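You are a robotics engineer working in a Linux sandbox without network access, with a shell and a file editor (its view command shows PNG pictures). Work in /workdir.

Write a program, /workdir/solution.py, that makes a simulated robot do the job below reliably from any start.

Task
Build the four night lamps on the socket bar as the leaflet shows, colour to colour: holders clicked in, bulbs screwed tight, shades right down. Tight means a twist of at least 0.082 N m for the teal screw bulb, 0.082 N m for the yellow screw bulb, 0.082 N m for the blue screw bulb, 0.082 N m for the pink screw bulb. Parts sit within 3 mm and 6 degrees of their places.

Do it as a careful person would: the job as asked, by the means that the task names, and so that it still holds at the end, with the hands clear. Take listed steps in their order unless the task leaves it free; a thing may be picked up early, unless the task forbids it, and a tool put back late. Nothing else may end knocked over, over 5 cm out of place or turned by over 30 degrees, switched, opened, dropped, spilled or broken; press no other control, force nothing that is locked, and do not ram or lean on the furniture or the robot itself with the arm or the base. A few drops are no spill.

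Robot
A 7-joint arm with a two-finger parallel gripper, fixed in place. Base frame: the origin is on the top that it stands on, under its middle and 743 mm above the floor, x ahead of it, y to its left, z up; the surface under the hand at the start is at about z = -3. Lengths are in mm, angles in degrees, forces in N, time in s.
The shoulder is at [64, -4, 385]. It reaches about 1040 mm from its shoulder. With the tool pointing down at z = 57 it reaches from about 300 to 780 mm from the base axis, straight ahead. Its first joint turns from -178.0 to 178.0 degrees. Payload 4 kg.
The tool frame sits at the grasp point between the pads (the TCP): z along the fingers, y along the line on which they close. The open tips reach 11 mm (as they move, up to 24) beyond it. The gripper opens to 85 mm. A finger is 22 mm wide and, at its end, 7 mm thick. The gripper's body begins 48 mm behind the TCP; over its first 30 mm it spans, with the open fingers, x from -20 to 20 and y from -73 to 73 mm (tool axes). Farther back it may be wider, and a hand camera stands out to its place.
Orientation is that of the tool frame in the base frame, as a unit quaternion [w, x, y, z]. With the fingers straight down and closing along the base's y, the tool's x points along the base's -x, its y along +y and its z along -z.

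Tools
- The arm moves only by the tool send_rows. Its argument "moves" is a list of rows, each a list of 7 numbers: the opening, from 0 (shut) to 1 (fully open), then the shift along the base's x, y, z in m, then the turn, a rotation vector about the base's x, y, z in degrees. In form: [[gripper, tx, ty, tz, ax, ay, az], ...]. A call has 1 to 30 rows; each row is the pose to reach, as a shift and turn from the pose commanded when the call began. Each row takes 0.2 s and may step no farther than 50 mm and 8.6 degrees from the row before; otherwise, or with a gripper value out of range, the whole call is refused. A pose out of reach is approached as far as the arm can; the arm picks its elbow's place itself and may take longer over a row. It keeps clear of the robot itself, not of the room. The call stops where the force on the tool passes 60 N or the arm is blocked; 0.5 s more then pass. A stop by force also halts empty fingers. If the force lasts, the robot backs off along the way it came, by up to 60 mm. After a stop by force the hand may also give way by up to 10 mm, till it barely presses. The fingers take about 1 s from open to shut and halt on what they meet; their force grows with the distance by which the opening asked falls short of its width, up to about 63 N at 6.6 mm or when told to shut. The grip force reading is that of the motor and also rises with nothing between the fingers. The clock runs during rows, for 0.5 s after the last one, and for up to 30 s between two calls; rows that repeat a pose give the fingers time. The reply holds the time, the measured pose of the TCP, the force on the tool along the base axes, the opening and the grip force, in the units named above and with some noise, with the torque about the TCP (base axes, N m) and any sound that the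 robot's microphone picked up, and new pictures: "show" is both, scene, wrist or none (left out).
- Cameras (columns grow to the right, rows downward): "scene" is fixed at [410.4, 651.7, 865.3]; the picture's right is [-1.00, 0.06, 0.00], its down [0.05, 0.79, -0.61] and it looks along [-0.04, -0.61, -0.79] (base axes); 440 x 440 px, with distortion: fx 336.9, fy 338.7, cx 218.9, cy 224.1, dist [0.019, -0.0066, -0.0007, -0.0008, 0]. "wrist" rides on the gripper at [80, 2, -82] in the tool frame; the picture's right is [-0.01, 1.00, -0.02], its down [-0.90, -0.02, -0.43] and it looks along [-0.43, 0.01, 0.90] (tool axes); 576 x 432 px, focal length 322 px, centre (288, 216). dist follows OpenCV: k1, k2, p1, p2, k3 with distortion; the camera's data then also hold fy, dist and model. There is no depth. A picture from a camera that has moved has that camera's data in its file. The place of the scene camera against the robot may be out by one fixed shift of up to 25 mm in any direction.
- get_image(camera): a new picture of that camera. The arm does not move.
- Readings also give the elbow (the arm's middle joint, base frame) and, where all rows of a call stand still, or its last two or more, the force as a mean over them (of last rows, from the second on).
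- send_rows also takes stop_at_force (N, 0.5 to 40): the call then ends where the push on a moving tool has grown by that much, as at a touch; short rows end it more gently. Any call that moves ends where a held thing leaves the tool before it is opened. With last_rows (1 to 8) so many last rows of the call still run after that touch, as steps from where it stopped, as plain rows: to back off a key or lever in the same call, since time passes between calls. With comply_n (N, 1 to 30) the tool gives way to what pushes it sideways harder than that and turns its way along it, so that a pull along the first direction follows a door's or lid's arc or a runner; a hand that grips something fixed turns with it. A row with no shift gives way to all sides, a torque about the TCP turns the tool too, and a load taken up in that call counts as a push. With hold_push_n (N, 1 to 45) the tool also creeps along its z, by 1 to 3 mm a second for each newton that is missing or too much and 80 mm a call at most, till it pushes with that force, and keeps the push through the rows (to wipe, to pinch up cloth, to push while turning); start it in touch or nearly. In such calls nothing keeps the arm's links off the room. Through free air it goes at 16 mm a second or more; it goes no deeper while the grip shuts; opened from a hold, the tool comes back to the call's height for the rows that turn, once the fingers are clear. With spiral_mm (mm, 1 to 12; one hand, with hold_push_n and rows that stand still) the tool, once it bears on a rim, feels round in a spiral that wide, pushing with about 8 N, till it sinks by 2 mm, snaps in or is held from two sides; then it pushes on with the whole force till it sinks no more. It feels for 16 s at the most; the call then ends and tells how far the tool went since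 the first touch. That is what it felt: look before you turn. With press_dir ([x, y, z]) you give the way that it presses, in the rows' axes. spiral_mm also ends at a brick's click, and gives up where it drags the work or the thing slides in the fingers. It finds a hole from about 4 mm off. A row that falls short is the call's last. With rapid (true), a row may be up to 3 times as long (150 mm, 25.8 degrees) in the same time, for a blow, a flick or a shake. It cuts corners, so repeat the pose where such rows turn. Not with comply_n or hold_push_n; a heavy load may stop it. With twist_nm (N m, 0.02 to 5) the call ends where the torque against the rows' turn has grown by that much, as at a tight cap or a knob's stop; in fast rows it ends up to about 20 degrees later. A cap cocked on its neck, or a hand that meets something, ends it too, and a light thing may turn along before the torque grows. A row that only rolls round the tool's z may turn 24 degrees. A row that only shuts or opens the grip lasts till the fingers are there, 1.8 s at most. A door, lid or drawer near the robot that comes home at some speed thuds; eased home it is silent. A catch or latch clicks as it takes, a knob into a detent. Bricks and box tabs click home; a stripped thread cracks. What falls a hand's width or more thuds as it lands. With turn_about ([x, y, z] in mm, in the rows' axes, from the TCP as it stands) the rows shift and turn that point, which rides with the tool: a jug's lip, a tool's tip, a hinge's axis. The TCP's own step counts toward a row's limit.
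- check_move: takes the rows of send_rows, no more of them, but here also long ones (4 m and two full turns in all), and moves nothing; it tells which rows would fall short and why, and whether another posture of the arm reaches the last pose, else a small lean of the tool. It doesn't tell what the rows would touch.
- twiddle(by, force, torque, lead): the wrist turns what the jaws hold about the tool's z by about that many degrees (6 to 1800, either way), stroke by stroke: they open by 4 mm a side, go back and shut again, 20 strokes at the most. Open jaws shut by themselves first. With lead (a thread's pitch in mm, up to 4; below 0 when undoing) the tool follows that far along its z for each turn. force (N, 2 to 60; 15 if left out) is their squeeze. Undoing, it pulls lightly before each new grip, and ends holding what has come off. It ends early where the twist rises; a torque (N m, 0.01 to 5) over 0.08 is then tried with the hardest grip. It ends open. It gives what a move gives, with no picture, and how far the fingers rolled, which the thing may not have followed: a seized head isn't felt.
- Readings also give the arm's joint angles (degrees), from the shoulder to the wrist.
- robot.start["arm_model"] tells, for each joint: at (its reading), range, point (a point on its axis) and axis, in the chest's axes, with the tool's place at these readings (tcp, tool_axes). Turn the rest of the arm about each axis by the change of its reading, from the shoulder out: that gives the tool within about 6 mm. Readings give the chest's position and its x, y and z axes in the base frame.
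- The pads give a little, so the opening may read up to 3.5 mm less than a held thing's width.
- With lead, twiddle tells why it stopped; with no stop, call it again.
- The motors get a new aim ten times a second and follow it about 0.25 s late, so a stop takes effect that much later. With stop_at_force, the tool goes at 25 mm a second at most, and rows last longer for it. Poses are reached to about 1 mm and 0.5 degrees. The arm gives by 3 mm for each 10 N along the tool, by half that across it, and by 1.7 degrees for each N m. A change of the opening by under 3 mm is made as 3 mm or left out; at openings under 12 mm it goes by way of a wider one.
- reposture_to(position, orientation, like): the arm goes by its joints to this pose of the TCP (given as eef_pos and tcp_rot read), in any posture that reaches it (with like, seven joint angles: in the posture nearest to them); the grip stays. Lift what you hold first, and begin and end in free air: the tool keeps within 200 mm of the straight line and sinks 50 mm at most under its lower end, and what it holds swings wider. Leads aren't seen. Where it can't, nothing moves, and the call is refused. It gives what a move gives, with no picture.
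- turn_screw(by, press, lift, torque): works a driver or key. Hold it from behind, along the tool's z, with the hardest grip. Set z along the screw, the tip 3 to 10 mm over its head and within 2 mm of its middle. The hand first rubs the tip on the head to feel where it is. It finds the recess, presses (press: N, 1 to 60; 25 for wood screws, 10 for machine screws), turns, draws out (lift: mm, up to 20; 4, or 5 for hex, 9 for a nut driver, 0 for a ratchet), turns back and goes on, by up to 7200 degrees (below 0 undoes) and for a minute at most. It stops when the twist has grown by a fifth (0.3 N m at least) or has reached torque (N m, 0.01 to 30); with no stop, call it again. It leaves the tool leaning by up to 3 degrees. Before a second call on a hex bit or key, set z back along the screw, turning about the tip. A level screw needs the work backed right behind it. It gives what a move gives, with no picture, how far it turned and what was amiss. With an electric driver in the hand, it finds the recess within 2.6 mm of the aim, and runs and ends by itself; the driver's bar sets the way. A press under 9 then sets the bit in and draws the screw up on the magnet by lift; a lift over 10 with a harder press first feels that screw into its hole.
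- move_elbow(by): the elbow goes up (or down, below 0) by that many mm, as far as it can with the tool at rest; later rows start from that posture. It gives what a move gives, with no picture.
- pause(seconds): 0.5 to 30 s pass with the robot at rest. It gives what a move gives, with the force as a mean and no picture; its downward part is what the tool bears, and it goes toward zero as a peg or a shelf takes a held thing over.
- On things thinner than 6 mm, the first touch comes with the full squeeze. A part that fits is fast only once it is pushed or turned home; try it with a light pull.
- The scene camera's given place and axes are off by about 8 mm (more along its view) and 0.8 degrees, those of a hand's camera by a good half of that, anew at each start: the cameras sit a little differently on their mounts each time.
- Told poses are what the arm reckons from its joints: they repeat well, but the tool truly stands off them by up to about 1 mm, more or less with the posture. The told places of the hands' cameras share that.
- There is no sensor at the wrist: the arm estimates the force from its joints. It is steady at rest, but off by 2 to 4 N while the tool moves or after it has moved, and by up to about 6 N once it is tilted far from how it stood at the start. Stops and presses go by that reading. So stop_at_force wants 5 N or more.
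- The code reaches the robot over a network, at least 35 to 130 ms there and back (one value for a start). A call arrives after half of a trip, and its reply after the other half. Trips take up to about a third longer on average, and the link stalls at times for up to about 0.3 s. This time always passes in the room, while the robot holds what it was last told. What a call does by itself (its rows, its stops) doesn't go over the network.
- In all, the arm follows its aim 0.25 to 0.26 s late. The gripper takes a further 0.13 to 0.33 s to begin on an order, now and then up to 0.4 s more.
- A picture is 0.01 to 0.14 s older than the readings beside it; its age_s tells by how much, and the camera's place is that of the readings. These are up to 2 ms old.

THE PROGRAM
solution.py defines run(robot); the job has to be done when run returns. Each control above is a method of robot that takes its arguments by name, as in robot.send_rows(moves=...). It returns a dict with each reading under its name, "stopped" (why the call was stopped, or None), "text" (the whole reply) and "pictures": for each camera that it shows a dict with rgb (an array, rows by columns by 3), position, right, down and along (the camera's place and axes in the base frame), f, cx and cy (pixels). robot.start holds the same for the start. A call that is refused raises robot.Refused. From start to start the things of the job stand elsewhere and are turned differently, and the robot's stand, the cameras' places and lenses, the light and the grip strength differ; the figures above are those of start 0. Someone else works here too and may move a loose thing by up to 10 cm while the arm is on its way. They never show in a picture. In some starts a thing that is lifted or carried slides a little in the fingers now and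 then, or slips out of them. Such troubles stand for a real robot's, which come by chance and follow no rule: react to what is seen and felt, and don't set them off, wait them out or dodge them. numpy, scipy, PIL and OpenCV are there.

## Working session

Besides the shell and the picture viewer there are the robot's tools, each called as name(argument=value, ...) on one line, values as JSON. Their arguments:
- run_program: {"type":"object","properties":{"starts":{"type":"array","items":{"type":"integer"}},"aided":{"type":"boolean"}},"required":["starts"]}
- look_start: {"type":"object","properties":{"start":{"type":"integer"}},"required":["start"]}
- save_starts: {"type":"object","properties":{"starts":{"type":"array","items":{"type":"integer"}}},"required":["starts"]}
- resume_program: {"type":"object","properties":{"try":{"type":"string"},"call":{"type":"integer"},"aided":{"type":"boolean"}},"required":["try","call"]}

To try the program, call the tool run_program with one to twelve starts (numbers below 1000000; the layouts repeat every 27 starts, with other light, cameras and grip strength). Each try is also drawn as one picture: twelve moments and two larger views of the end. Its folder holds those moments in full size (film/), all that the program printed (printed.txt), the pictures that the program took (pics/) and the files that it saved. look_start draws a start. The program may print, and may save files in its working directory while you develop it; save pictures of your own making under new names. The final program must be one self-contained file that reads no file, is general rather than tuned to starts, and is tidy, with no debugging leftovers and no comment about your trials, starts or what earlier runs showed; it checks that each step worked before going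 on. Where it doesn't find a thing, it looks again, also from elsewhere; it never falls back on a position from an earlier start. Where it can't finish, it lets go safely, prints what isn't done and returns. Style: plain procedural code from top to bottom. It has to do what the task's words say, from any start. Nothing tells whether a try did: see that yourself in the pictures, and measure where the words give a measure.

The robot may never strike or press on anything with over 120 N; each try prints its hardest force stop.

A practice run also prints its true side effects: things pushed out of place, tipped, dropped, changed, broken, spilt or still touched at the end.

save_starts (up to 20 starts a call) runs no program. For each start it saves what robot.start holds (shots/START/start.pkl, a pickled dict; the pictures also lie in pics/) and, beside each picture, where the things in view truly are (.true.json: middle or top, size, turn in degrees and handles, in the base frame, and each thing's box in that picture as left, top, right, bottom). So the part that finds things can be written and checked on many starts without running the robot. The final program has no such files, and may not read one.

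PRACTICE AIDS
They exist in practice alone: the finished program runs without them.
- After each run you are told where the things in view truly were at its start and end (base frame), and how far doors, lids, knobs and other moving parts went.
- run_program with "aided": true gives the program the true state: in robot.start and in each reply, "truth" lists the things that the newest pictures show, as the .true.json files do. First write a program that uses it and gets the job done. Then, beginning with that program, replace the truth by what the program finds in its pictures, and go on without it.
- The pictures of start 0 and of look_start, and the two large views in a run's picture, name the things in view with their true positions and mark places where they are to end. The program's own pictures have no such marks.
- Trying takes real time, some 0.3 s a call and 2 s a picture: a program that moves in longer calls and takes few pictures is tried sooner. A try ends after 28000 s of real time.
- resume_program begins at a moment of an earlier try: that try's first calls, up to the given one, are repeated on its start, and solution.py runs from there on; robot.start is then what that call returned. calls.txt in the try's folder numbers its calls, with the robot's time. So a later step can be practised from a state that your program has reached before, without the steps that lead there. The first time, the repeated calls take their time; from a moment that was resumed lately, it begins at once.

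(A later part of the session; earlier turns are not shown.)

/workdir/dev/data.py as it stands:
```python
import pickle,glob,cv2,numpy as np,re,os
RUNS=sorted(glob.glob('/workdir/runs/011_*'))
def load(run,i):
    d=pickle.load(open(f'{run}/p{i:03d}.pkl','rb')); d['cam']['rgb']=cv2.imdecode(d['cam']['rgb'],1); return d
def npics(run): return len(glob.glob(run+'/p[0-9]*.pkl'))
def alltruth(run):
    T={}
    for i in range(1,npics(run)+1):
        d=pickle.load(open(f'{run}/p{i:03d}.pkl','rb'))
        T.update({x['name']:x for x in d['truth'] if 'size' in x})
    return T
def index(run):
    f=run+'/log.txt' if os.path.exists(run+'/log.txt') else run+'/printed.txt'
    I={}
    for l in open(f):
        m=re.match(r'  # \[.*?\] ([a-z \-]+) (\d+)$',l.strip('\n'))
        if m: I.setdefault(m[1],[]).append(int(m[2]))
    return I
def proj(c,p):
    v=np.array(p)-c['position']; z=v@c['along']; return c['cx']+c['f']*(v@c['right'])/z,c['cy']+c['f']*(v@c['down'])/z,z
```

```bash
cd /workdir && cat src/50_grips.py; cat src/15_things.py
```

```text
# ---------------------------------------------------------------- choosing a grip
# A grip is (tool pose in the part's frame, width, cost); it may be turned about the part's axis.

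def grip_at(lean, point, beyond, width, roll=0):
    """The tool pose, leaning from a part's axis, whose fingertips reach so far beyond a point."""
    rotation = turn((0, lean, 0)) @ FINGERS_DOWN @ turn(UP * roll)
    return pose(point + (beyond - fingertip(width)) * rotation[:, 2], rotation)


def building_grips(w, kind):
    """Grips with which a part can be set in: a holder's neck, a bulb's glass, a shade between its corner posts."""
    scale, width, grips = w["scale"], WIDTH[kind] * w["scale"], []
    for lean in (0, 11, -11, 18, -18, 24, -24, 30, -30, 38, -38, 46, -46, 54, -54, 64, -64):
        sine, cosine = np.sin(np.radians(abs(lean))), np.cos(np.radians(lean))
        if kind == "shade" and abs(lean) <= 30:
            depth = (26 - 0.3 * abs(lean)) * scale
            tip = np.array([-np.sign(lean) * depth * sine / cosine / 2, 0, 32 * scale - depth + 11 * sine])
            grips.append((grip_at(lean, tip, 0, width), width, (lean / 25) ** 2))
        elif kind != "shade":
            lowest = 0 if kind == "holder" else -10 - 5 * sine
            for beyond in (9, 6, 3) if abs(lean) > 20 else (9,):
                point = (lowest * scale + beyond * cosine + 11 * sine) * UP
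                grips.append((grip_at(lean, point, beyond, width), width, (lean / 42) ** 2 + (9 - beyond) / 6 * sine))
    return grips


def moving_grips(w, kind):
    """Grips that only have to carry a part to a better place: across its middle, by an end, or from end to end."""
    low, high = np.array(ENDS[kind]) * w["scale"]
    waists = {"holder": ((-4.5, 38.8), (12, 28.8)), "bulb": ((-1, 26), (8, 26), (-11, 26)), "shade": ()}[kind]
    grips, deeper = [], 1
    if kind == "shade":
        grips, deeper = building_grips(w, kind), -20
        grips += [(pose(rotation=FINGERS_DOWN) @ grip, width, cost) for grip, width, cost in grips]
    for beyond, cost in ((10, 0), (6, 0.7), (3, 2)):
        for (height, width), lean, side in itertools.product(np.array(waists) * w["scale"], range(45, 136, 15), (-1, 1)):
            grips.append((grip_at(side * lean, height * UP, beyond, width), width, cost + abs(height + 3) / 12))
        for lean, roll, aside in itertools.product((78, 90, 102), (80, 90, 100, -80, -90, -100), (-6, -3, 0, 3, 6)):
            grip = grip_at(lean, (low + high) / 2 * UP, beyond + deeper, high - low, roll) @ pose((aside, 0, 0))
            grips.append((grip, high - low, 3 + cost + (abs(lean - 90) + abs(abs(roll) - 90) + abs(aside)) / 8))
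    return grips


def hardship(w, tools, lifts, width, opening, obstacles):
    """The cost of gripping or letting go at tool poses that are come to from a lift away; infinite where it can't be."""
    costs = (strain(tools) + strain(shifted(tools, lifts))) / 2 + (angle_between(tools[:, :3, 2], -UP) / 65) ** 4
    for share, gap in ((0, width), (0, opening), (0.4, opening), (1, opening)):
        some = np.flatnonzero(costs < 12)
        moved = shifted(tools, share * lifts)[some]
        pads, arm = room_for(moved, pad_points(gap), obstacles), arm_room(w, moved, gap, obstacles)
        costs[some] += np.where((pads < 1.2) | (arm < 4), np.inf, np.maximum(0, 4 - pads) / 4 + np.maximum(0, 18 - arm) / 20)
    return np.where(costs < 12, costs, np.inf)


def way_in(frame, tools):
    """From where the open fingers come down on a part without brushing it."""
    if angle_between(frame[:3, 2], UP) < 30:
        return np.broadcast_to(APPROACH * frame[:3, 2], tools[..., :3, 1].shape)
    return APPROACH * unit(UP - tools[..., 2:3, 1] * tools[..., :3, 1])


def taking(w, thing, frame, grips):
    """For grips of one width, each turned all round a part: tool poses in its frame, their costs and openings."""
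    count, width = 4 if thing[0] == "shade" else 36, grips[0][1]
    turns = np.array([pose(rotation=turn(UP * a)) for a in np.arange(count) * 360 / count])
    holds = (turns @ np.array([grip for grip, _, _ in grips])[:, None]).reshape(-1, 4, 4)
    picks, obstacles, plays = frame @ holds, surroundings(w, [thing]), np.array([18, 10, 5])
    costs = np.array([hardship(w, picks, way_in(frame, picks), width, width + play, obstacles) + (18 / play - 1)
                      for play in plays])
    for failed in w["failed picks"]:
        costs += 4 * ((np.linalg.norm((picks - failed)[:, :3, 3], axis=1) < 12)
                      & (np.linalg.norm((picks - failed)[:, :3, :3], axis=(1, 2)) < 0.5))
    return holds, costs.min(axis=0).reshape(-1, count) + [[cost] for _, _, cost in grips], width + plays[costs.argmin(axis=0)]


def plans(w, thing, frame, target, grips, symmetry):
    """Ways to take a part from a pose to a target, as (cost, pick, put, width, opening), the best first."""
    result = []
    for width in {width for _, width, _ in grips}:
        holds, costs, openings = taking(w, thing, frame, [grip for grip in grips if grip[1] == width])
        picks, puts, count = frame @ holds, target @ holds, costs.shape[1]
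        putting, needed = np.full(len(puts), np.inf), np.repeat(np.isfinite(costs).any(axis=1), count)
        putting[needed] = hardship(w, puts[needed], 70 * UP, width, width + RELEASE[thing[0]], surroundings(w, [thing]))
        for steps in range(0, count, count // symmetry):
            partners = np.roll(np.arange(len(puts)).reshape(-1, count), steps, axis=1).ravel()
            totals = costs.ravel() + putting[partners] + np.linalg.norm((picks - puts[partners])[:, :3, :3], axis=(1, 2)) / 6
            result += [(totals[i], picks[i], puts[partners[i]], width, openings[i]) for i in np.flatnonzero(np.isfinite(totals))]
    return sorted(result, key=lambda plan: plan[0])


def plans_to_build(w, thing, frame):
    return plans(w, thing, frame, home(w, thing), building_grips(w, thing[0]), SYMMETRY[thing[0]])


def workable(w, frame, choices, start=None):
    """The first of some plans that the arm can follow all the way, from where it stands or from a start, or None."""
    bad_picks, bad_puts = [], []
    for plan in choices:
        _, pick, put, width, opening = plan
        if len(bad_picks) + len(bad_puts) > (4 if start else 12):
            break
        if any(np.linalg.norm((tool - bad)[:3, :3]) < 0.3 for tool, bads in ((pick, bad_picks), (put, bad_puts)) for bad in bads):
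            continue
        there = route(w, *(start or (w["aim"], w["joints"])), shifted(pick, way_in(frame, pick)), opening, [pick])
        if not there:
            bad_picks.append(pick)
            continue
        back = route(w, shifted(pick, APPROACH * UP), there[1], shifted(put, 70 * UP), width, [put])
        if back:
            LOG(w, "plan", plan[0], "of", len(choices), "bad", len(bad_picks), len(bad_puts), "pick", to_polar(pick).round(), "put", to_polar(put).round(), width, opening, there[1].round(), back[1].round())  #DEV
            return plan
        bad_puts.append(put)
    LOG(w, "no plan of", len(choices), "bad", len(bad_picks), len(bad_puts))  #DEV
    return None


def free_spots(w, thing):
    """Yields a few points on bare table, well away from all things and handy for the arm."""
    points = np.dstack([MAP_CELLS, np.full(MAP_CELLS.shape[:2], w["table"])])
    room = np.minimum(w["bare"], 130)
    for other, frame in w["at"].items():
        if other != thing:
            room = np.minimum(room, np.linalg.norm(MAP_CELLS - frame[:2, 3], axis=2) - 35)
    outward = (points - SHOULDER).transpose(2, 0, 1)
    worth = (room - 0.5 * np.abs(np.hypot(outward[0], outward[1]) - 450) - 3 * np.maximum(0, np.abs(bearing(outward)) - 70)
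             - 0.3 * np.abs(bearing(outward) - to_polar(w["aim"])[0]) - 500 * (room < 45))
    for _ in range(3):
        spot = points[np.unravel_index(np.argmax(worth), worth.shape)]
        yield spot
        worth -= 300 * (np.linalg.norm(points - spot, axis=2) < 110)


def resting(w, kind, rotation, spot):
    """The pose of a part, turned so, that just clears the table at a spot."""
    points = np.vstack(SHAPES[kind] + [lathe((5, ENDS[kind][0]))]) * w["scale"]
    return pose(spot + (1 - (points @ rotation[2]).min()) * UP, rotation)


def plan_to_move(w, thing, limit):
    """A plan that lays a part down in the open, so that building it in from there costs less than a limit."""
    kind, frame = thing[0], w["at"][thing]
    grips = [grip for grip in moving_grips(w, kind) if np.isfinite(taking(w, thing, frame, [grip])[1]).any()]
    for spot in free_spots(w, thing) if grips else ():
        layings, choices, start = [], [], at_rest(w, bearing(spot - SHOULDER))
        for azimuth, roll in itertools.product(range(0, 360, 45), (0, 45, 90, 135) if kind == "holder" else (0,)):
            rotation = turn(UP * azimuth) @ turn((0, 105 if kind == "holder" else 90, 0)) @ turn(UP * roll)
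            laid = resting(w, kind, rotation, spot)
            sequels = [plan for plan in plans_to_build(w, thing, laid) if plan[0] < limit]
            if len(sequels) > 2:
                layings.append((sequels[0][0] + 20 / len(sequels), laid, sequels))
        layings.sort(key=lambda laying: laying[0])
        for cost, laid, _ in itertools.islice((laying for laying in layings if workable(w, *laying[1:], start)), 5):
            choices += [(cost + plan[0], *plan[1:]) for plan in plans(w, thing, frame, laid, grips, SYMMETRY[kind])]
        plan = workable(w, frame, sorted(choices, key=lambda plan: plan[0]))
        if plan:
            return plan
    return None


def strokes(w, thing):
    """Arcs of tool poses, clockwise round a bulb in its holder, the handiest first."""
    width, obstacles, result = WIDTH["bulb"] * w["scale"], surroundings(w, [thing]), []
    for lean in (0, 14, -14, 22, -22, 30, -30, 38, -38):
        grip = grip_at(lean, (2 + 0.04 * abs(lean)) * UP, 11, width)
        tools = np.array([home(w, thing) @ pose(rotation=turn(-UP * a)) @ grip for a in range(0, 720, 5)])
        costs = hardship(w, tools, APPROACH * UP, width, width + 16, obstacles)
        for sweep in (180, 140, 110, 85, 60, 40):
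            worst = sliding_window_view(costs, sweep // 5 + 1).max(axis=1)
            first = np.argmin(worst)
            if np.isfinite(worst[first]):
                result.append((worst[first] + (lean / 30) ** 2 + 150 / sweep, list(tools[first:first + sweep // 5 + 1])))
    return [tools for _, tools in sorted(result, key=lambda entry: entry[0])]


# ---------------------------------------------------------------- the things, at their usual size
# A thing is named by (kind, label). A part's frame lies in the middle of its coloured body, with z up as it
# is built in and a holder's x through its pins. The bar's frame lies on its top, the rack's on the table.

def lathe(*profile):
    return np.array([radius * heading(a) + height * UP for radius, height in profile for a in range(0, 360, 10)])


def cuboid(low, high):
    return np.array(list(itertools.product(*zip(low, high))), float)


def wall(side):
    """One side of a shade: a stack of sticks with round ends."""
    post = lathe((5.1, -26.7), (5.1, 31))[::3]
    return np.vstack([post + (27.2, 22.9, 0), post + (-27.2, 22.9, 0)]) @ turn(UP * side)


SOCKETS = (-144.0, -48.0, 48.0, 144.0)
RING, RING_HOLE = lathe((30, 0)), lathe((21, 0))
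BAR_HEIGHT, PIN_OFFSET, PITCH = 32.0, 8.0, 2.9
THREAD = lathe((6.8, -18), (6.8, -33.5), (3, -37.7))

# What the things take up, as boxes or the cylinders that fill them.
BOXES = {
    "holder": (((-14.4, -14.4, -17.6), (14.4, 14.4, 18)), ((-19.4, -19.4, -6.4), (19.4, 19.4, -2.5)),
               ((-10, -10, -35), (10, 10, -17.6))),
    "bulb": (((-13, -13, -15), (13, 13, 18.4)), ((-7, -7, -37.7), (7, 7, -15))),
    "shade": (((-32, -32, -32), (32, 32, 32)),),
    "bar": (((-195, -40, -BAR_HEIGHT), (195, 40, 0)),),
    "rack": (((-80, -125, 0), (80, 125, 9)), ((17, -118, 9), (67, 118, 27)), ((-62, -118, 9), (-22, 118, 25))),
}

# What shows in a thing's colour, as convex pieces.
SHAPES = {
    "holder": [lathe((13.5, -17.6), (14.4, -16.7), (14.4, -6.4)), lathe((14.4, -2.5), (14.4, 16.4), (13.1, 18)),
               lathe((18.9, -6.4), (19.4, -5.9), (19.4, -3), (18.9, -2.5))],
    "bulb": [lathe((7.4, -18.5), (13, -10), (12.4, 7), (11.7, 11.5), (9.6, 14.9), (5.9, 17.3), (0, 18.1))],
    "shade": [cuboid((-26, -26, -26.7), (26, 26, 31))] + [wall(side) for side in (0, 90, 180, 270)],
    "bar": [cuboid(*BOXES["bar"][0]) * (1, 1, 0)],
    "rack": [cuboid(*box) for box in BOXES["rack"]],
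}

# A carried part as balls (x, y, z, radius).
BALLS = {
    "holder": np.array([(0, 0, 6, 18), (0, 0, -5, 20), (0, 0, -26, 12)], float),
    "bulb": np.array([(0, 0, 6, 14), (0, 0, -9, 14), (0, 0, -30, 9)], float),
    "shade": np.array([(*corner, 21) for corner in cuboid((-17, -17, -17), (17, 17, 17))]),
}

# The ways a part may rest, each with a leeway and how likely it is, and the width of its blob in a picture.
LYING = [turn(UP * a) @ turn((0, 90, 0)) for a in range(0, 360, 45)]
RESTS = {
    "holder": [(np.eye(3), UPRIGHT, 1.1), (np.eye(3), LOOSE, 1), (FINGERS_DOWN, LOOSE, 0.9)]
    + [(rest, LOOSE, 1) for rest in LYING],
    "bulb": [(np.eye(3), UPRIGHT, 1.2), (np.eye(3), LOOSE, 1)] + [(rest, LOOSE, 1) for rest in LYING],
    "shade": [(turn(UP * a), LOOSE, 1) for a in (0, 30, 60)] + [(rest, LOOSE, 0.88) for rest in LYING[:4]],
}
BLOB_SIZES = {"holder": (20, 52), "bulb": (14, 48), "shade": (40, 115)}

# The share of its outline that has to agree with close pictures; a bulb mirrors what is round it.
CONVINCING = {"holder": 0.52, "bulb": 0.42, "shade": 0.45}

# For each part: its width in the fingers, its two ends along z, and in how many turns it fits its place.
WIDTH = {"holder": 28.8, "bulb": 26.0, "shade": 56.0}
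ENDS = {"holder": (-35.0, 18.0), "bulb": (-37.7, 18.4), "shade": (-32.0, 32.0)}
SYMMETRY = {"holder": 2, "bulb": 36, "shade": 4}

# Its height over the table in the rack, and over the bar when it is home.
IN_RACK = {"holder": 44.7, "bulb": 46.7}
HOME = {"holder": 17.8, "bulb": 56.6, "shade": 47.3}

# How far above its home it is clear of the lamp, has found its way in, and is lowered to at first.
CLEAR = {"holder": 17.5, "bulb": 17.0, "shade": 60.0}
INSIDE = {"holder": 10.0, "bulb": 11.5, "shade": 8.0}
SET_DOWN = {"holder": 3.0, "bulb": 5.0, "shade": 2.5}

# By how much the fingers are told to close on it, and by how much they open to let it go.
SQUEEZE = {"holder": 8.0, "bulb": 6.0, "shade": 6.0}
RELEASE = {"holder": 14.0, "bulb": 12.0, "shade": 14.0}
```

```bash
cd /workdir && cat dev/devlog.py dev/fake.py dev/ed.py dev/build.py; ls dev; ls
```

```text
import pickle as _pk, time as _tm
_T0=_tm.time(); _N=[0]; _F=[None]
def _out(*a):
    if _F[0] is None: _F[0]=open('log.txt','w'); np.set_printoptions(suppress=True,linewidth=250)
    print(*a,file=_F[0],flush=True)
def LOG(w,*a):
    if a and isinstance(a[0],str) and a[0]=='send':
        r=w['reply']
        _out('    . t%.0f n%d'%(r['time_s'],a[1]),a[2] or '',r['eef_pos'],'e',np.round(w['tool'][:3,3]-w['aim'][:3,3],1),'J',[int(j) for j in w['joints']],'F',r['force'],'T',r['wrist_torque'][2],'g%.1f'%w['opening'],r['finger_gap'],r['gripper_force'],r.get('heard') or '',(r['stopped'] or '')[:60],_inhand(w))
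    else:
        _out('  # [%.0f|%.0f|%.0f|p%d]'%(w['reply']['time_s'] if 'reply' in w else 0,_tm.time()-_T0,_tm.process_time(),_N[0]),*[np.round(x,2) if isinstance(x,(np.ndarray,float)) else x for x in a])
def KEEP(w,reply):
    _N[0]+=1
    c={k:v for k,v in reply['pictures']['wrist'].items()}
    c['rgb']=cv2.imencode('.png',c['rgb'])[1]
    _pk.dump(dict(cam=c,truth=reply.get('truth'),tool=w['tool'],gap=w['gap'],time=w['reply']['time_s'],state={k:v for k,v in w.items() if k not in('robot','reply','truth','bare')}),open('p%03d.pkl'%_N[0],'wb'))
    w['truth']={**w.get('truth',{}),**{x['name']:x for x in reply.get('truth') or [] if 'size' in x}}
_NAME={'holder':'plug-in holder','bulb':'screw bulb','shade':'mini shade'}; _OFF={'holder':8.5,'bulb':9.7,'shade':0,'bar':16}
def _tn(t): return 'socket bar' if t[0]=='bar' else COLOURS[t[1]]+' '+_NAME[t[0]]
def ERR(w,t,f=None):
    x=w.get('truth',{}).get(_tn(t)); f=w['at'][t] if f is None else f
    if x: _out('      ERR',t,'at',f[:3,3].round(),'err',np.round(place(f,(0,0,-_OFF[t[0]]*w['scale']))-x['centre'],1),'tilt %.1f/%d'%(angle_between(f[:3,2],UP),x['tilt']),'yawerr %.1f'%wrap(bearing(f[:3,0])-x['yaw'],90 if t[0]=='shade' else 180) if t[0]!='bulb' else '')
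    elif t!=BAR: _out('      AT',t,f[:3,3].round(),'tilt %.1f'%angle_between(f[:3,2],UP))
def FINAL(w):
    LOG(w,'FINAL')
def _inhand(w):
    t=w['held']
    for x in (w['reply'].get('truth') or []) if t else []:
        if x['name']==_tn(t) and 'size' in x:
            f=w['tool']@w['in_hand']; return 'IH %s t%.0f/%d'%(np.round((x['centre']-place(f,(0,0,-_OFF[t[0]]*w['scale'])))@w['tool'][:3,:3],1),angle_between(f[:3,2],UP),x['tilt'])
    return ''
class Fake:
    class Refused(Exception): pass
    def __init__(s,w): s.w=w; s.tool=w['tool'].copy(); s.t=0
    def check_move(s,moves):
        assert len(moves)<=30,len(moves)
        return {'text':'every row is in reach'}
    def send_rows(s,moves,**k):
        assert 1<=len(moves)<=30
        m=moves[-1]; s.tool=pose(s.tool[:3,3]+np.array(m[1:4])*1000,turn(m[4:])@s.tool[:3,:3]); s.t+=0.2*len(moves)+.5
        q=Rotation.from_matrix(s.tool[:3,:3]).as_quat()
        return {'stopped':None,'time_s':s.t,'eef_pos':s.tool[:3,3].tolist(),'tcp_rot':[q[3],*q[:3]],'force':[0,0,0],'wrist_torque':[0,0,0],'finger_gap':m[0]*85,'gripper_force':0,'joint angles':[0]*7}
def ERR(*a): pass
def stocked(run):
    import pickle,os
    fn='/tmp/w_%s.pkl'%run
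    if os.path.exists(fn): w=pickle.load(open(fn,'rb'))
    else:
        w,S,T,I=calibrated('/workdir/runs/'+run); take_stock(w,S[1:12])
        for t in itertools.product(KINDS,range(4)):
            if tname(t) in T:
                f,a,V=truthfit(w,S,T,I,t)
                if f is not None:
                    if t[0]=='holder' and T[tname(t)]['tilt']>30: f=with_pins(w,[s for s,_ in V[:2]],f)
                    w['at'][t]=f
        w['T']=T; pickle.dump(w,open(fn,'wb'))
    w['tool']=w['aim']=from_polar((20,400,300,0,0,0)); w.update(opening=85.,heard='',fast=set()); w['robot']=Fake(w); S=pickle.load(open('/workdir/shots/5/start.pkl','rb')); w['robot'].start=S; w['chest']=pose(S['chest position'],np.transpose(S['chest axes'])); w['joints']=[20,18,0,103,0,59,0]
    return w
import re,glob
def rep(old,new,count=1):
    hits=[f for f in sorted(glob.glob('/workdir/src/*.py')) if old in open(f).read()]
    assert len(hits)==1,(len(hits),old[:70]); s=open(hits[0]).read(); assert count==0 or s.count(old)==count,(s.count(old),old[:70])
    open(hits[0],'w').write(s.replace(old,new))
def fn(name,new):
    for f in sorted(glob.glob('/workdir/src/*.py')):
        s=open(f).read(); m=re.search(r'^def %s\(.*?\n\n\n'%name,s+'\n\n\n',re.S|re.M)
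        if m:
            new=new.strip('\n'); open(f,'w').write((s[:m.start()]+(new+'\n\n\n' if new else '')+s[m.end():]).rstrip('\n')+'\n\n\n'); return
    raise KeyError(name)
import glob,sys,re
src=''.join(open(f).read() for f in sorted(glob.glob('/workdir/src/[0-9]*.py')))
if 'final' in sys.argv: src=''.join(l for l in src.splitlines(True) if '#DEV' not in l)
else:
    src+=open('/workdir/dev/devlog.py').read()
    for f in sys.argv[1:]: src+='\n'+open(f).read()
open('/workdir/solution.py','w').write(src); compile(src,'solution.py','exec'); print(len(src.splitlines()),'lines')
build.py
collect.py
data.py
devlog.py
e1.py
ed.py
fake.py
h.py
ih.py
ik.py
lg.sh
lib0.py
mont.py
s2.py
slides.py
survey.py
t1.py
t10.py
t11.py
t12.py
t2.py
t3.py
t4.py
t5.py
t6.py
t7.py
t8.py
t9.py
dev
pics
runs
shots
solution.py
src
start0
view
```

```bash
cd /workdir && cat src/10_base.py; cat dev/h.py; cat dev/t10.py; nproc; python3 -m pyflakes --version
```

```text
"""Builds the four night lamps on the socket bar: holders, then bulbs, then shades.

Lengths are in mm and angles in degrees. A pose is a 4 x 4 matrix in the base frame.
All that is known about the robot and the table lives in one dict, called w.
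"""
import itertools

import cv2
import numpy as np
from numpy.lib.stride_tricks import sliding_window_view
from scipy.spatial.transform import Rotation

COLOURS = ("teal", "yellow", "blue", "pink")
KINDS = ("holder", "bulb", "shade")
TIGHT = 0.082
UP = np.array([0.0, 0.0, 1.0])

# The labels that a pixel can get, and their ranges of hue and saturation.
TEAL, YELLOW, BLUE, PINK, WOOD, WHITE, TABLE, OTHER, HIDDEN = range(9)
HUES = ((TABLE, 95, 190, 0.075, 0.28), (WOOD, 5, 48, 0.2, 1), (TEAL, 164, 208, 0.38, 1),
        (YELLOW, 36, 62, 0.54, 1), (BLUE, 214, 262, 0.38, 1), (PINK, 315, 358, 0.4, 1))
BAR, RACK = ("bar", WHITE), ("rack", WOOD)

# Leeways for fits: a loose part, a standing one, a thing flat on the table, and the bar as a camera target.
LOOSE = (10, 10, 10, 25, 25, 25)
UPRIGHT = (10, 10, 10, 0, 0, 0)
FLAT = (10, 10, 0, 0, 0, 5)
CALIBRATING = (20, 20, 20, 0, 0, 5, 0.1, 6, 6, 6, 0.5, 0.5, 0.5)

MAP_STEP = 5.0
MAP_CELLS = np.dstack(np.meshgrid(np.arange(-600, 1100, MAP_STEP), np.arange(-900, 1100, MAP_STEP))).astype(np.float32)

# The robot.
SHOULDER = np.array([60.0, 0.0, 385.0])
UPPER_ARM, FOREARM, HAND = 420.8, 314.3, 309.5
NEAREST, FARTHEST = 252.0, 728.0
JOINT_LIMITS = np.array([160, 105, 100, 147, 160, 113, 162])
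ASKEW = 28.0

# The wrist's radius and the tool's lean (None: as they are) after setting out and before arriving, the plainest first.
DETOURS = [((radius, None),) * 2 for radius in (None, 470, 380, 320)] + list(
    itertools.product(((450, 0), (330, 0), (290, -50)), repeat=2))
WIDE = 85.0
AMPLE = 30.0
APPROACH = 45.0
FINGERS_DOWN = np.diag([1.0, -1.0, -1.0])


class Setback(Exception):
    """A step did not work; whoever catches this looks again and tries anew."""


# ---------------------------------------------------------------- geometry

def unit(v):
    v = np.asarray(v, float)
    return v / np.maximum(np.linalg.norm(v, axis=-1, keepdims=True), 1e-9)


def heading(angle):
    return np.array([np.cos(np.radians(angle)), np.sin(np.radians(angle)), 0.0])


def bearing(v):
    return np.degrees(np.arctan2(v[1], v[0]))


def wrap(angle, period=360.0):
    return (angle + period / 2) % period - period / 2


def turn(vector):
    return cv2.Rodrigues(np.radians(np.asarray(vector, float)))[0]


def turn_between(a, b):
    """The rotation vector, in base axes, that leads from pose a to pose b."""
    return Rotation.from_matrix(b[:3, :3] @ a[:3, :3].T).as_rotvec(degrees=True)


def angle_between(a, b):
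    return np.degrees(np.arccos(np.clip(np.sum(unit(a) * unit(b), axis=-1), -1, 1)))


def swing(a, b):
    """The shortest rotation that lays direction a on direction b."""
    return turn(unit(np.cross(a, b)) * angle_between(a, b))


def pose(position=(0, 0, 0), rotation=None):
    result = np.eye(4)
    result[:3, 3] = position
    if rotation is not None:
        result[:3, :3] = rotation
    return result


def inverse(a):
    return np.linalg.inv(a)


def shifted(a, shift):
    result = a.copy()
    result[..., :3, 3] += shift
    return result


def turned_about(a, point, vector):
    rotation = turn(vector)
    return pose(point - rotation @ point, rotation) @ a


def place(a, points):
    return np.asarray(points, float) @ a[:3, :3].T + a[:3, 3]


def distance(a, b):
    return np.linalg.norm(a[:3, 3] - b[:3, 3])


def blend(a, b, share):
    return pose(a[:3, 3] + share * (b[:3, 3] - a[:3, 3]), turn(share * turn_between(a, b)) @ a[:3, :3])


import sys,glob,time; sys.path.insert(0,'/workdir/dev')
from data import *
np.set_printoptions(suppress=True,precision=2,linewidth=200)
def LOG(w,*a):
    if VERB: print('   #',*[np.round(x,2) if isinstance(x,(np.ndarray,float)) else x for x in a])
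VERB=False
for _f in sorted(glob.glob('/workdir/src/[0-9]*.py')): exec(compile(open(_f).read(),_f,'exec'))
NAME={'holder':'plug-in holder','bulb':'screw bulb','shade':'mini shade'}
def tname(t): return {'bar':'socket bar','rack':'bulb board'}.get(t[0]) or COLOURS[t[1]]+' '+NAME[t[0]]
def world(run):
    D=[load(run,i) for i in range(1,npics(run)+1)]
    w=dict(gap=85.,held=None,at={},scale=1.0,order=[0,1,2,3])
    w['told mount']=inverse(D[0]['tool'])@camera_pose(D[0]['cam']); w['mount']=w['told mount']
    S=[as_shot(w,d['cam']) for d in D]
    px=np.concatenate([s['raw'][::3,::3].reshape(-1,3) for s in S[:11]]).astype(float); px=px[px.max(1)<250]; m=px.min(1); w['white']=np.median(px[m>np.percentile(m,92)],0)
    return w,[None]+[develop(w,s) for s in S],alltruth(run),index(run)
PAL=np.uint8([(0,200,200),(255,230,0),(0,0,255),(255,0,160),(140,80,30),(255,255,255),(60,130,80),(60,60,60),(0,0,0)])
def overlay(w,shot,thing,frame,size=None,z=3):
    pts,n,ins=contours(w,shot,thing,frame); px,d=project(w,shot,pts)
    off,found,vis=seek_edges(shot,labels_for(w,shot,thing),px,n,ins,3)
    c=project(w,shot,frame[:3,3])[0] if size else shot['middle']
    W,H=(size,size) if size else (576,432)
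    M=np.float32([[z,0,z*(W/2-c[0])],[0,z,z*(H/2-c[1])]])
    I=cv2.warpAffine(np.uint8(255*(shot['raw']/255.)**0.75),M,(int(W*z),int(H*z)),flags=cv2.INTER_CUBIC)
    for p,f,v in zip(px,found,vis):
        q=M@np.append(p,1); cv2.circle(I,(int(np.clip(q[0]+.5,-99,9999)),int(np.clip(q[1]+.5,-99,9999))),1,(0,255,0) if f else (255,0,0) if v else (255,255,255),-1)
    return I
def sheet(ims,cols,out='/workdir/view/m1.png'):
    h=max(i.shape[0] for i in ims); ww=max(i.shape[1] for i in ims)
    M=np.zeros((h*((len(ims)+cols-1)//cols),ww*cols,3),np.uint8)
    for k,i in enumerate(ims): M[h*(k//cols):h*(k//cols)+i.shape[0],ww*(k%cols):ww*(k%cols)+i.shape[1]]=i
    cv2.imwrite(out,M[...,::-1])
def calibrated(run):
    w,S,T,I=world(run); B=T['socket bar']
    f=pose((*B['centre'][:2],B['foot_top_z'][1]),turn(UP*B['yaw']))
    for V in (S[1:12],S[1:12]+[S[i] for i in I['bar']],S[1:12]+[S[i] for i in I['bar']]):
        f,a=fit(w,[(x,x["labels"]) for x in V],BAR,f,CALIBRATING,(14,8,4,0,0))
    w['at'][BAR]=f; w['table']=f[2,3]-32*w['scale']
    for s in S[1:]: develop(w,s)
    map_table(w,S[1:12]); w['at'][RACK]=find_rack(w,S[1:12])
    return w,S,T,I
OFF={'holder':8.5,'bulb':9.7,'shade':0}
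def truthfit(w,S,T,I,t):
    x=T[tname(t)]; V=[(S[i],labels_for(w,S[i],t)) for i in I.get(tname(t),[])]
    if not V: return None,0,V
    k=I[tname(t)]; V+=[(S[i],labels_for(w,S[i],t)) for i in range(12,len(S)) if i not in k and 30<project(w,S[i],np.array(x['centre']))[0][0]<540 and 30<project(w,S[i],np.array(x['centre']))[0][1]<330 and project(w,S[i],np.array(x['centre']))[1]<260]
    Rs=[turn(UP*x['yaw'])] if x['tilt']<30 else [turn(UP*a)@turn((0,x['tilt'],0)) for a in range(0,360,30)]
    best=max((fit(w,V[:2],t,pose(x['centre']+R[:,2]*OFF[t[0]]*w['scale'],R),[10,10,10,20,20,20]) for R in Rs),key=lambda r:r[1])
    return *fit(w,V,t,best[0],LOOSE,(3,0,0,0)),V
def ERR(*a): pass
def saved(run,i):
    d=load('/workdir/runs/'+run,i); w=d['state']; w['gap']=d['gap']
    T={x['name']:x for x in d['truth'] or [] if 'size' in x}
    return w,develop(w,as_shot(w,d['cam'])),T
def revive(run,i):
    w,s,T=saved(run,i)
    if 'Fake' not in globals(): exec(open('/workdir/dev/fake.py').read(),globals())
    w['robot']=Fake(w); w['robot'].start=pickle.load(open('/workdir/shots/5/start.pkl','rb'))
    sh=[develop(w,as_shot(dict(w,gap=85),load('/workdir/runs/'+run,k)['cam'])) for k in range(1,12)]; map_table(w,sh)
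    return w,s,T
def surveyed(run,blur=0):
    D=[load(run,i) for i in range(1,12)]
    w=dict(gap=85.,held=None,at={},scale=1.0,order=[0,1,2,3],table=0.)
    w['told mount']=inverse(D[0]['tool'])@camera_pose(D[0]['cam']); w['mount']=w['told mount']
    if blur:
        for d in D: d['cam']['rgb']=cv2.GaussianBlur(d['cam']['rgb'],(0,0),blur)
    shots=[as_shot(w,d['cam']) for d in D]
    pixels = np.vstack([shot["raw"][::3, ::3].reshape(-1, 3) for shot in shots])
    pixels = pixels[pixels.max(axis=1) < 250]
    w["white"] = np.median(pixels[pixels.min(axis=1) >= np.percentile(pixels.min(axis=1), 92)], axis=0)
    for s in shots: develop(w,s)
    T={x['name']:x for d in D for x in d['truth'] or [] if 'size' in x}
    return w,shots,T
def crop(w,s,img,point,size=110,z=2.5,near=False):
    c=project(w,s,np.asarray(point,float))[0]; M=np.float32([[z,0,z*(size/2-c[0])],[0,z,z*(size/2-c[1])]])
    return cv2.warpAffine(img,M,(int(size*z),int(size*z)),flags=cv2.INTER_NEAREST if near else cv2.INTER_CUBIC)
def inhand_list(pat):
    out=[]
    for f in sorted(glob.glob('/workdir/runs/%s/log.txt'%pat)):
        L=open(f).read().split('\n')
        for i,l in enumerate(L):
            if '] in hand' in l:
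                ih=re.search(r'IH \[(.*?)\] t(\d+)/(\d+)',L[i-1]); kind=re.search(r"\('(\w+)', (\d)",L[i+1])
                if ih: out.append((f.split('/')[-2],int(re.search(r'\|p(\d+)',l)[1]),(kind[1],int(kind[2])),np.array(ih[1].split(),float),int(ih[3])))
    return out
exec(open('/workdir/dev/h.py').read()); exec(open('/workdir/dev/fake.py').read())
for run in sys.argv[1:]:
    w=stocked('011_start'+run); print('==',run)
    for kind in KINDS:
        for t in sorted([(kind,c) for c in range(4) if (kind,c) in w['at']],key=lambda t:w['at'][t][2,2]>0.7):
            f=w['at'][t]; t0=time.process_time(); P=plans_to_build(w,t,f); t1=time.process_time(); p=workable(w,t,P); t2=time.process_time()
            s='%-14s %s r%.0f tilt%3.0f rack%s'%(name(t),f[:3,3].round(),np.hypot(*f[:2,3]),angle_between(f[:3,2],UP),place(inverse(w['at'][RACK]),f[:3,3]).round())
            if p: print(s,'n%d c%.1f'%(len(P),P[0][0]),'lean pick %.0f put %.0f'%(angle_between(p[1][:3,2],-UP),angle_between(p[2][:3,2],-UP)),'cpu %.1f %.1f'%(t1-t0,t2-t1))
            else:
                p=plan_to_move(w,t,np.inf); print(s,'n%d MOVE'%len(P),p and round(p[0],1),p and ('lean pick %.0f put %.0f w%.0f'%(angle_between(p[1][:3,2],-UP),angle_between(p[2][:3,2],-UP),p[3])),'cpu %.1f'%(time.process_time()-t2))
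            w['at'][t]=home(w,t)
            if kind=='bulb':
                t0=time.process_time(); s=strokes(w,t); print('     strokes',len(s),s and (5*len(s[0])-5,round(angle_between(s[0][0][:3,2],-UP))),'cpu %.1f'%(time.process_time()-t0))
2
python3.13: No module named pyflakes
```

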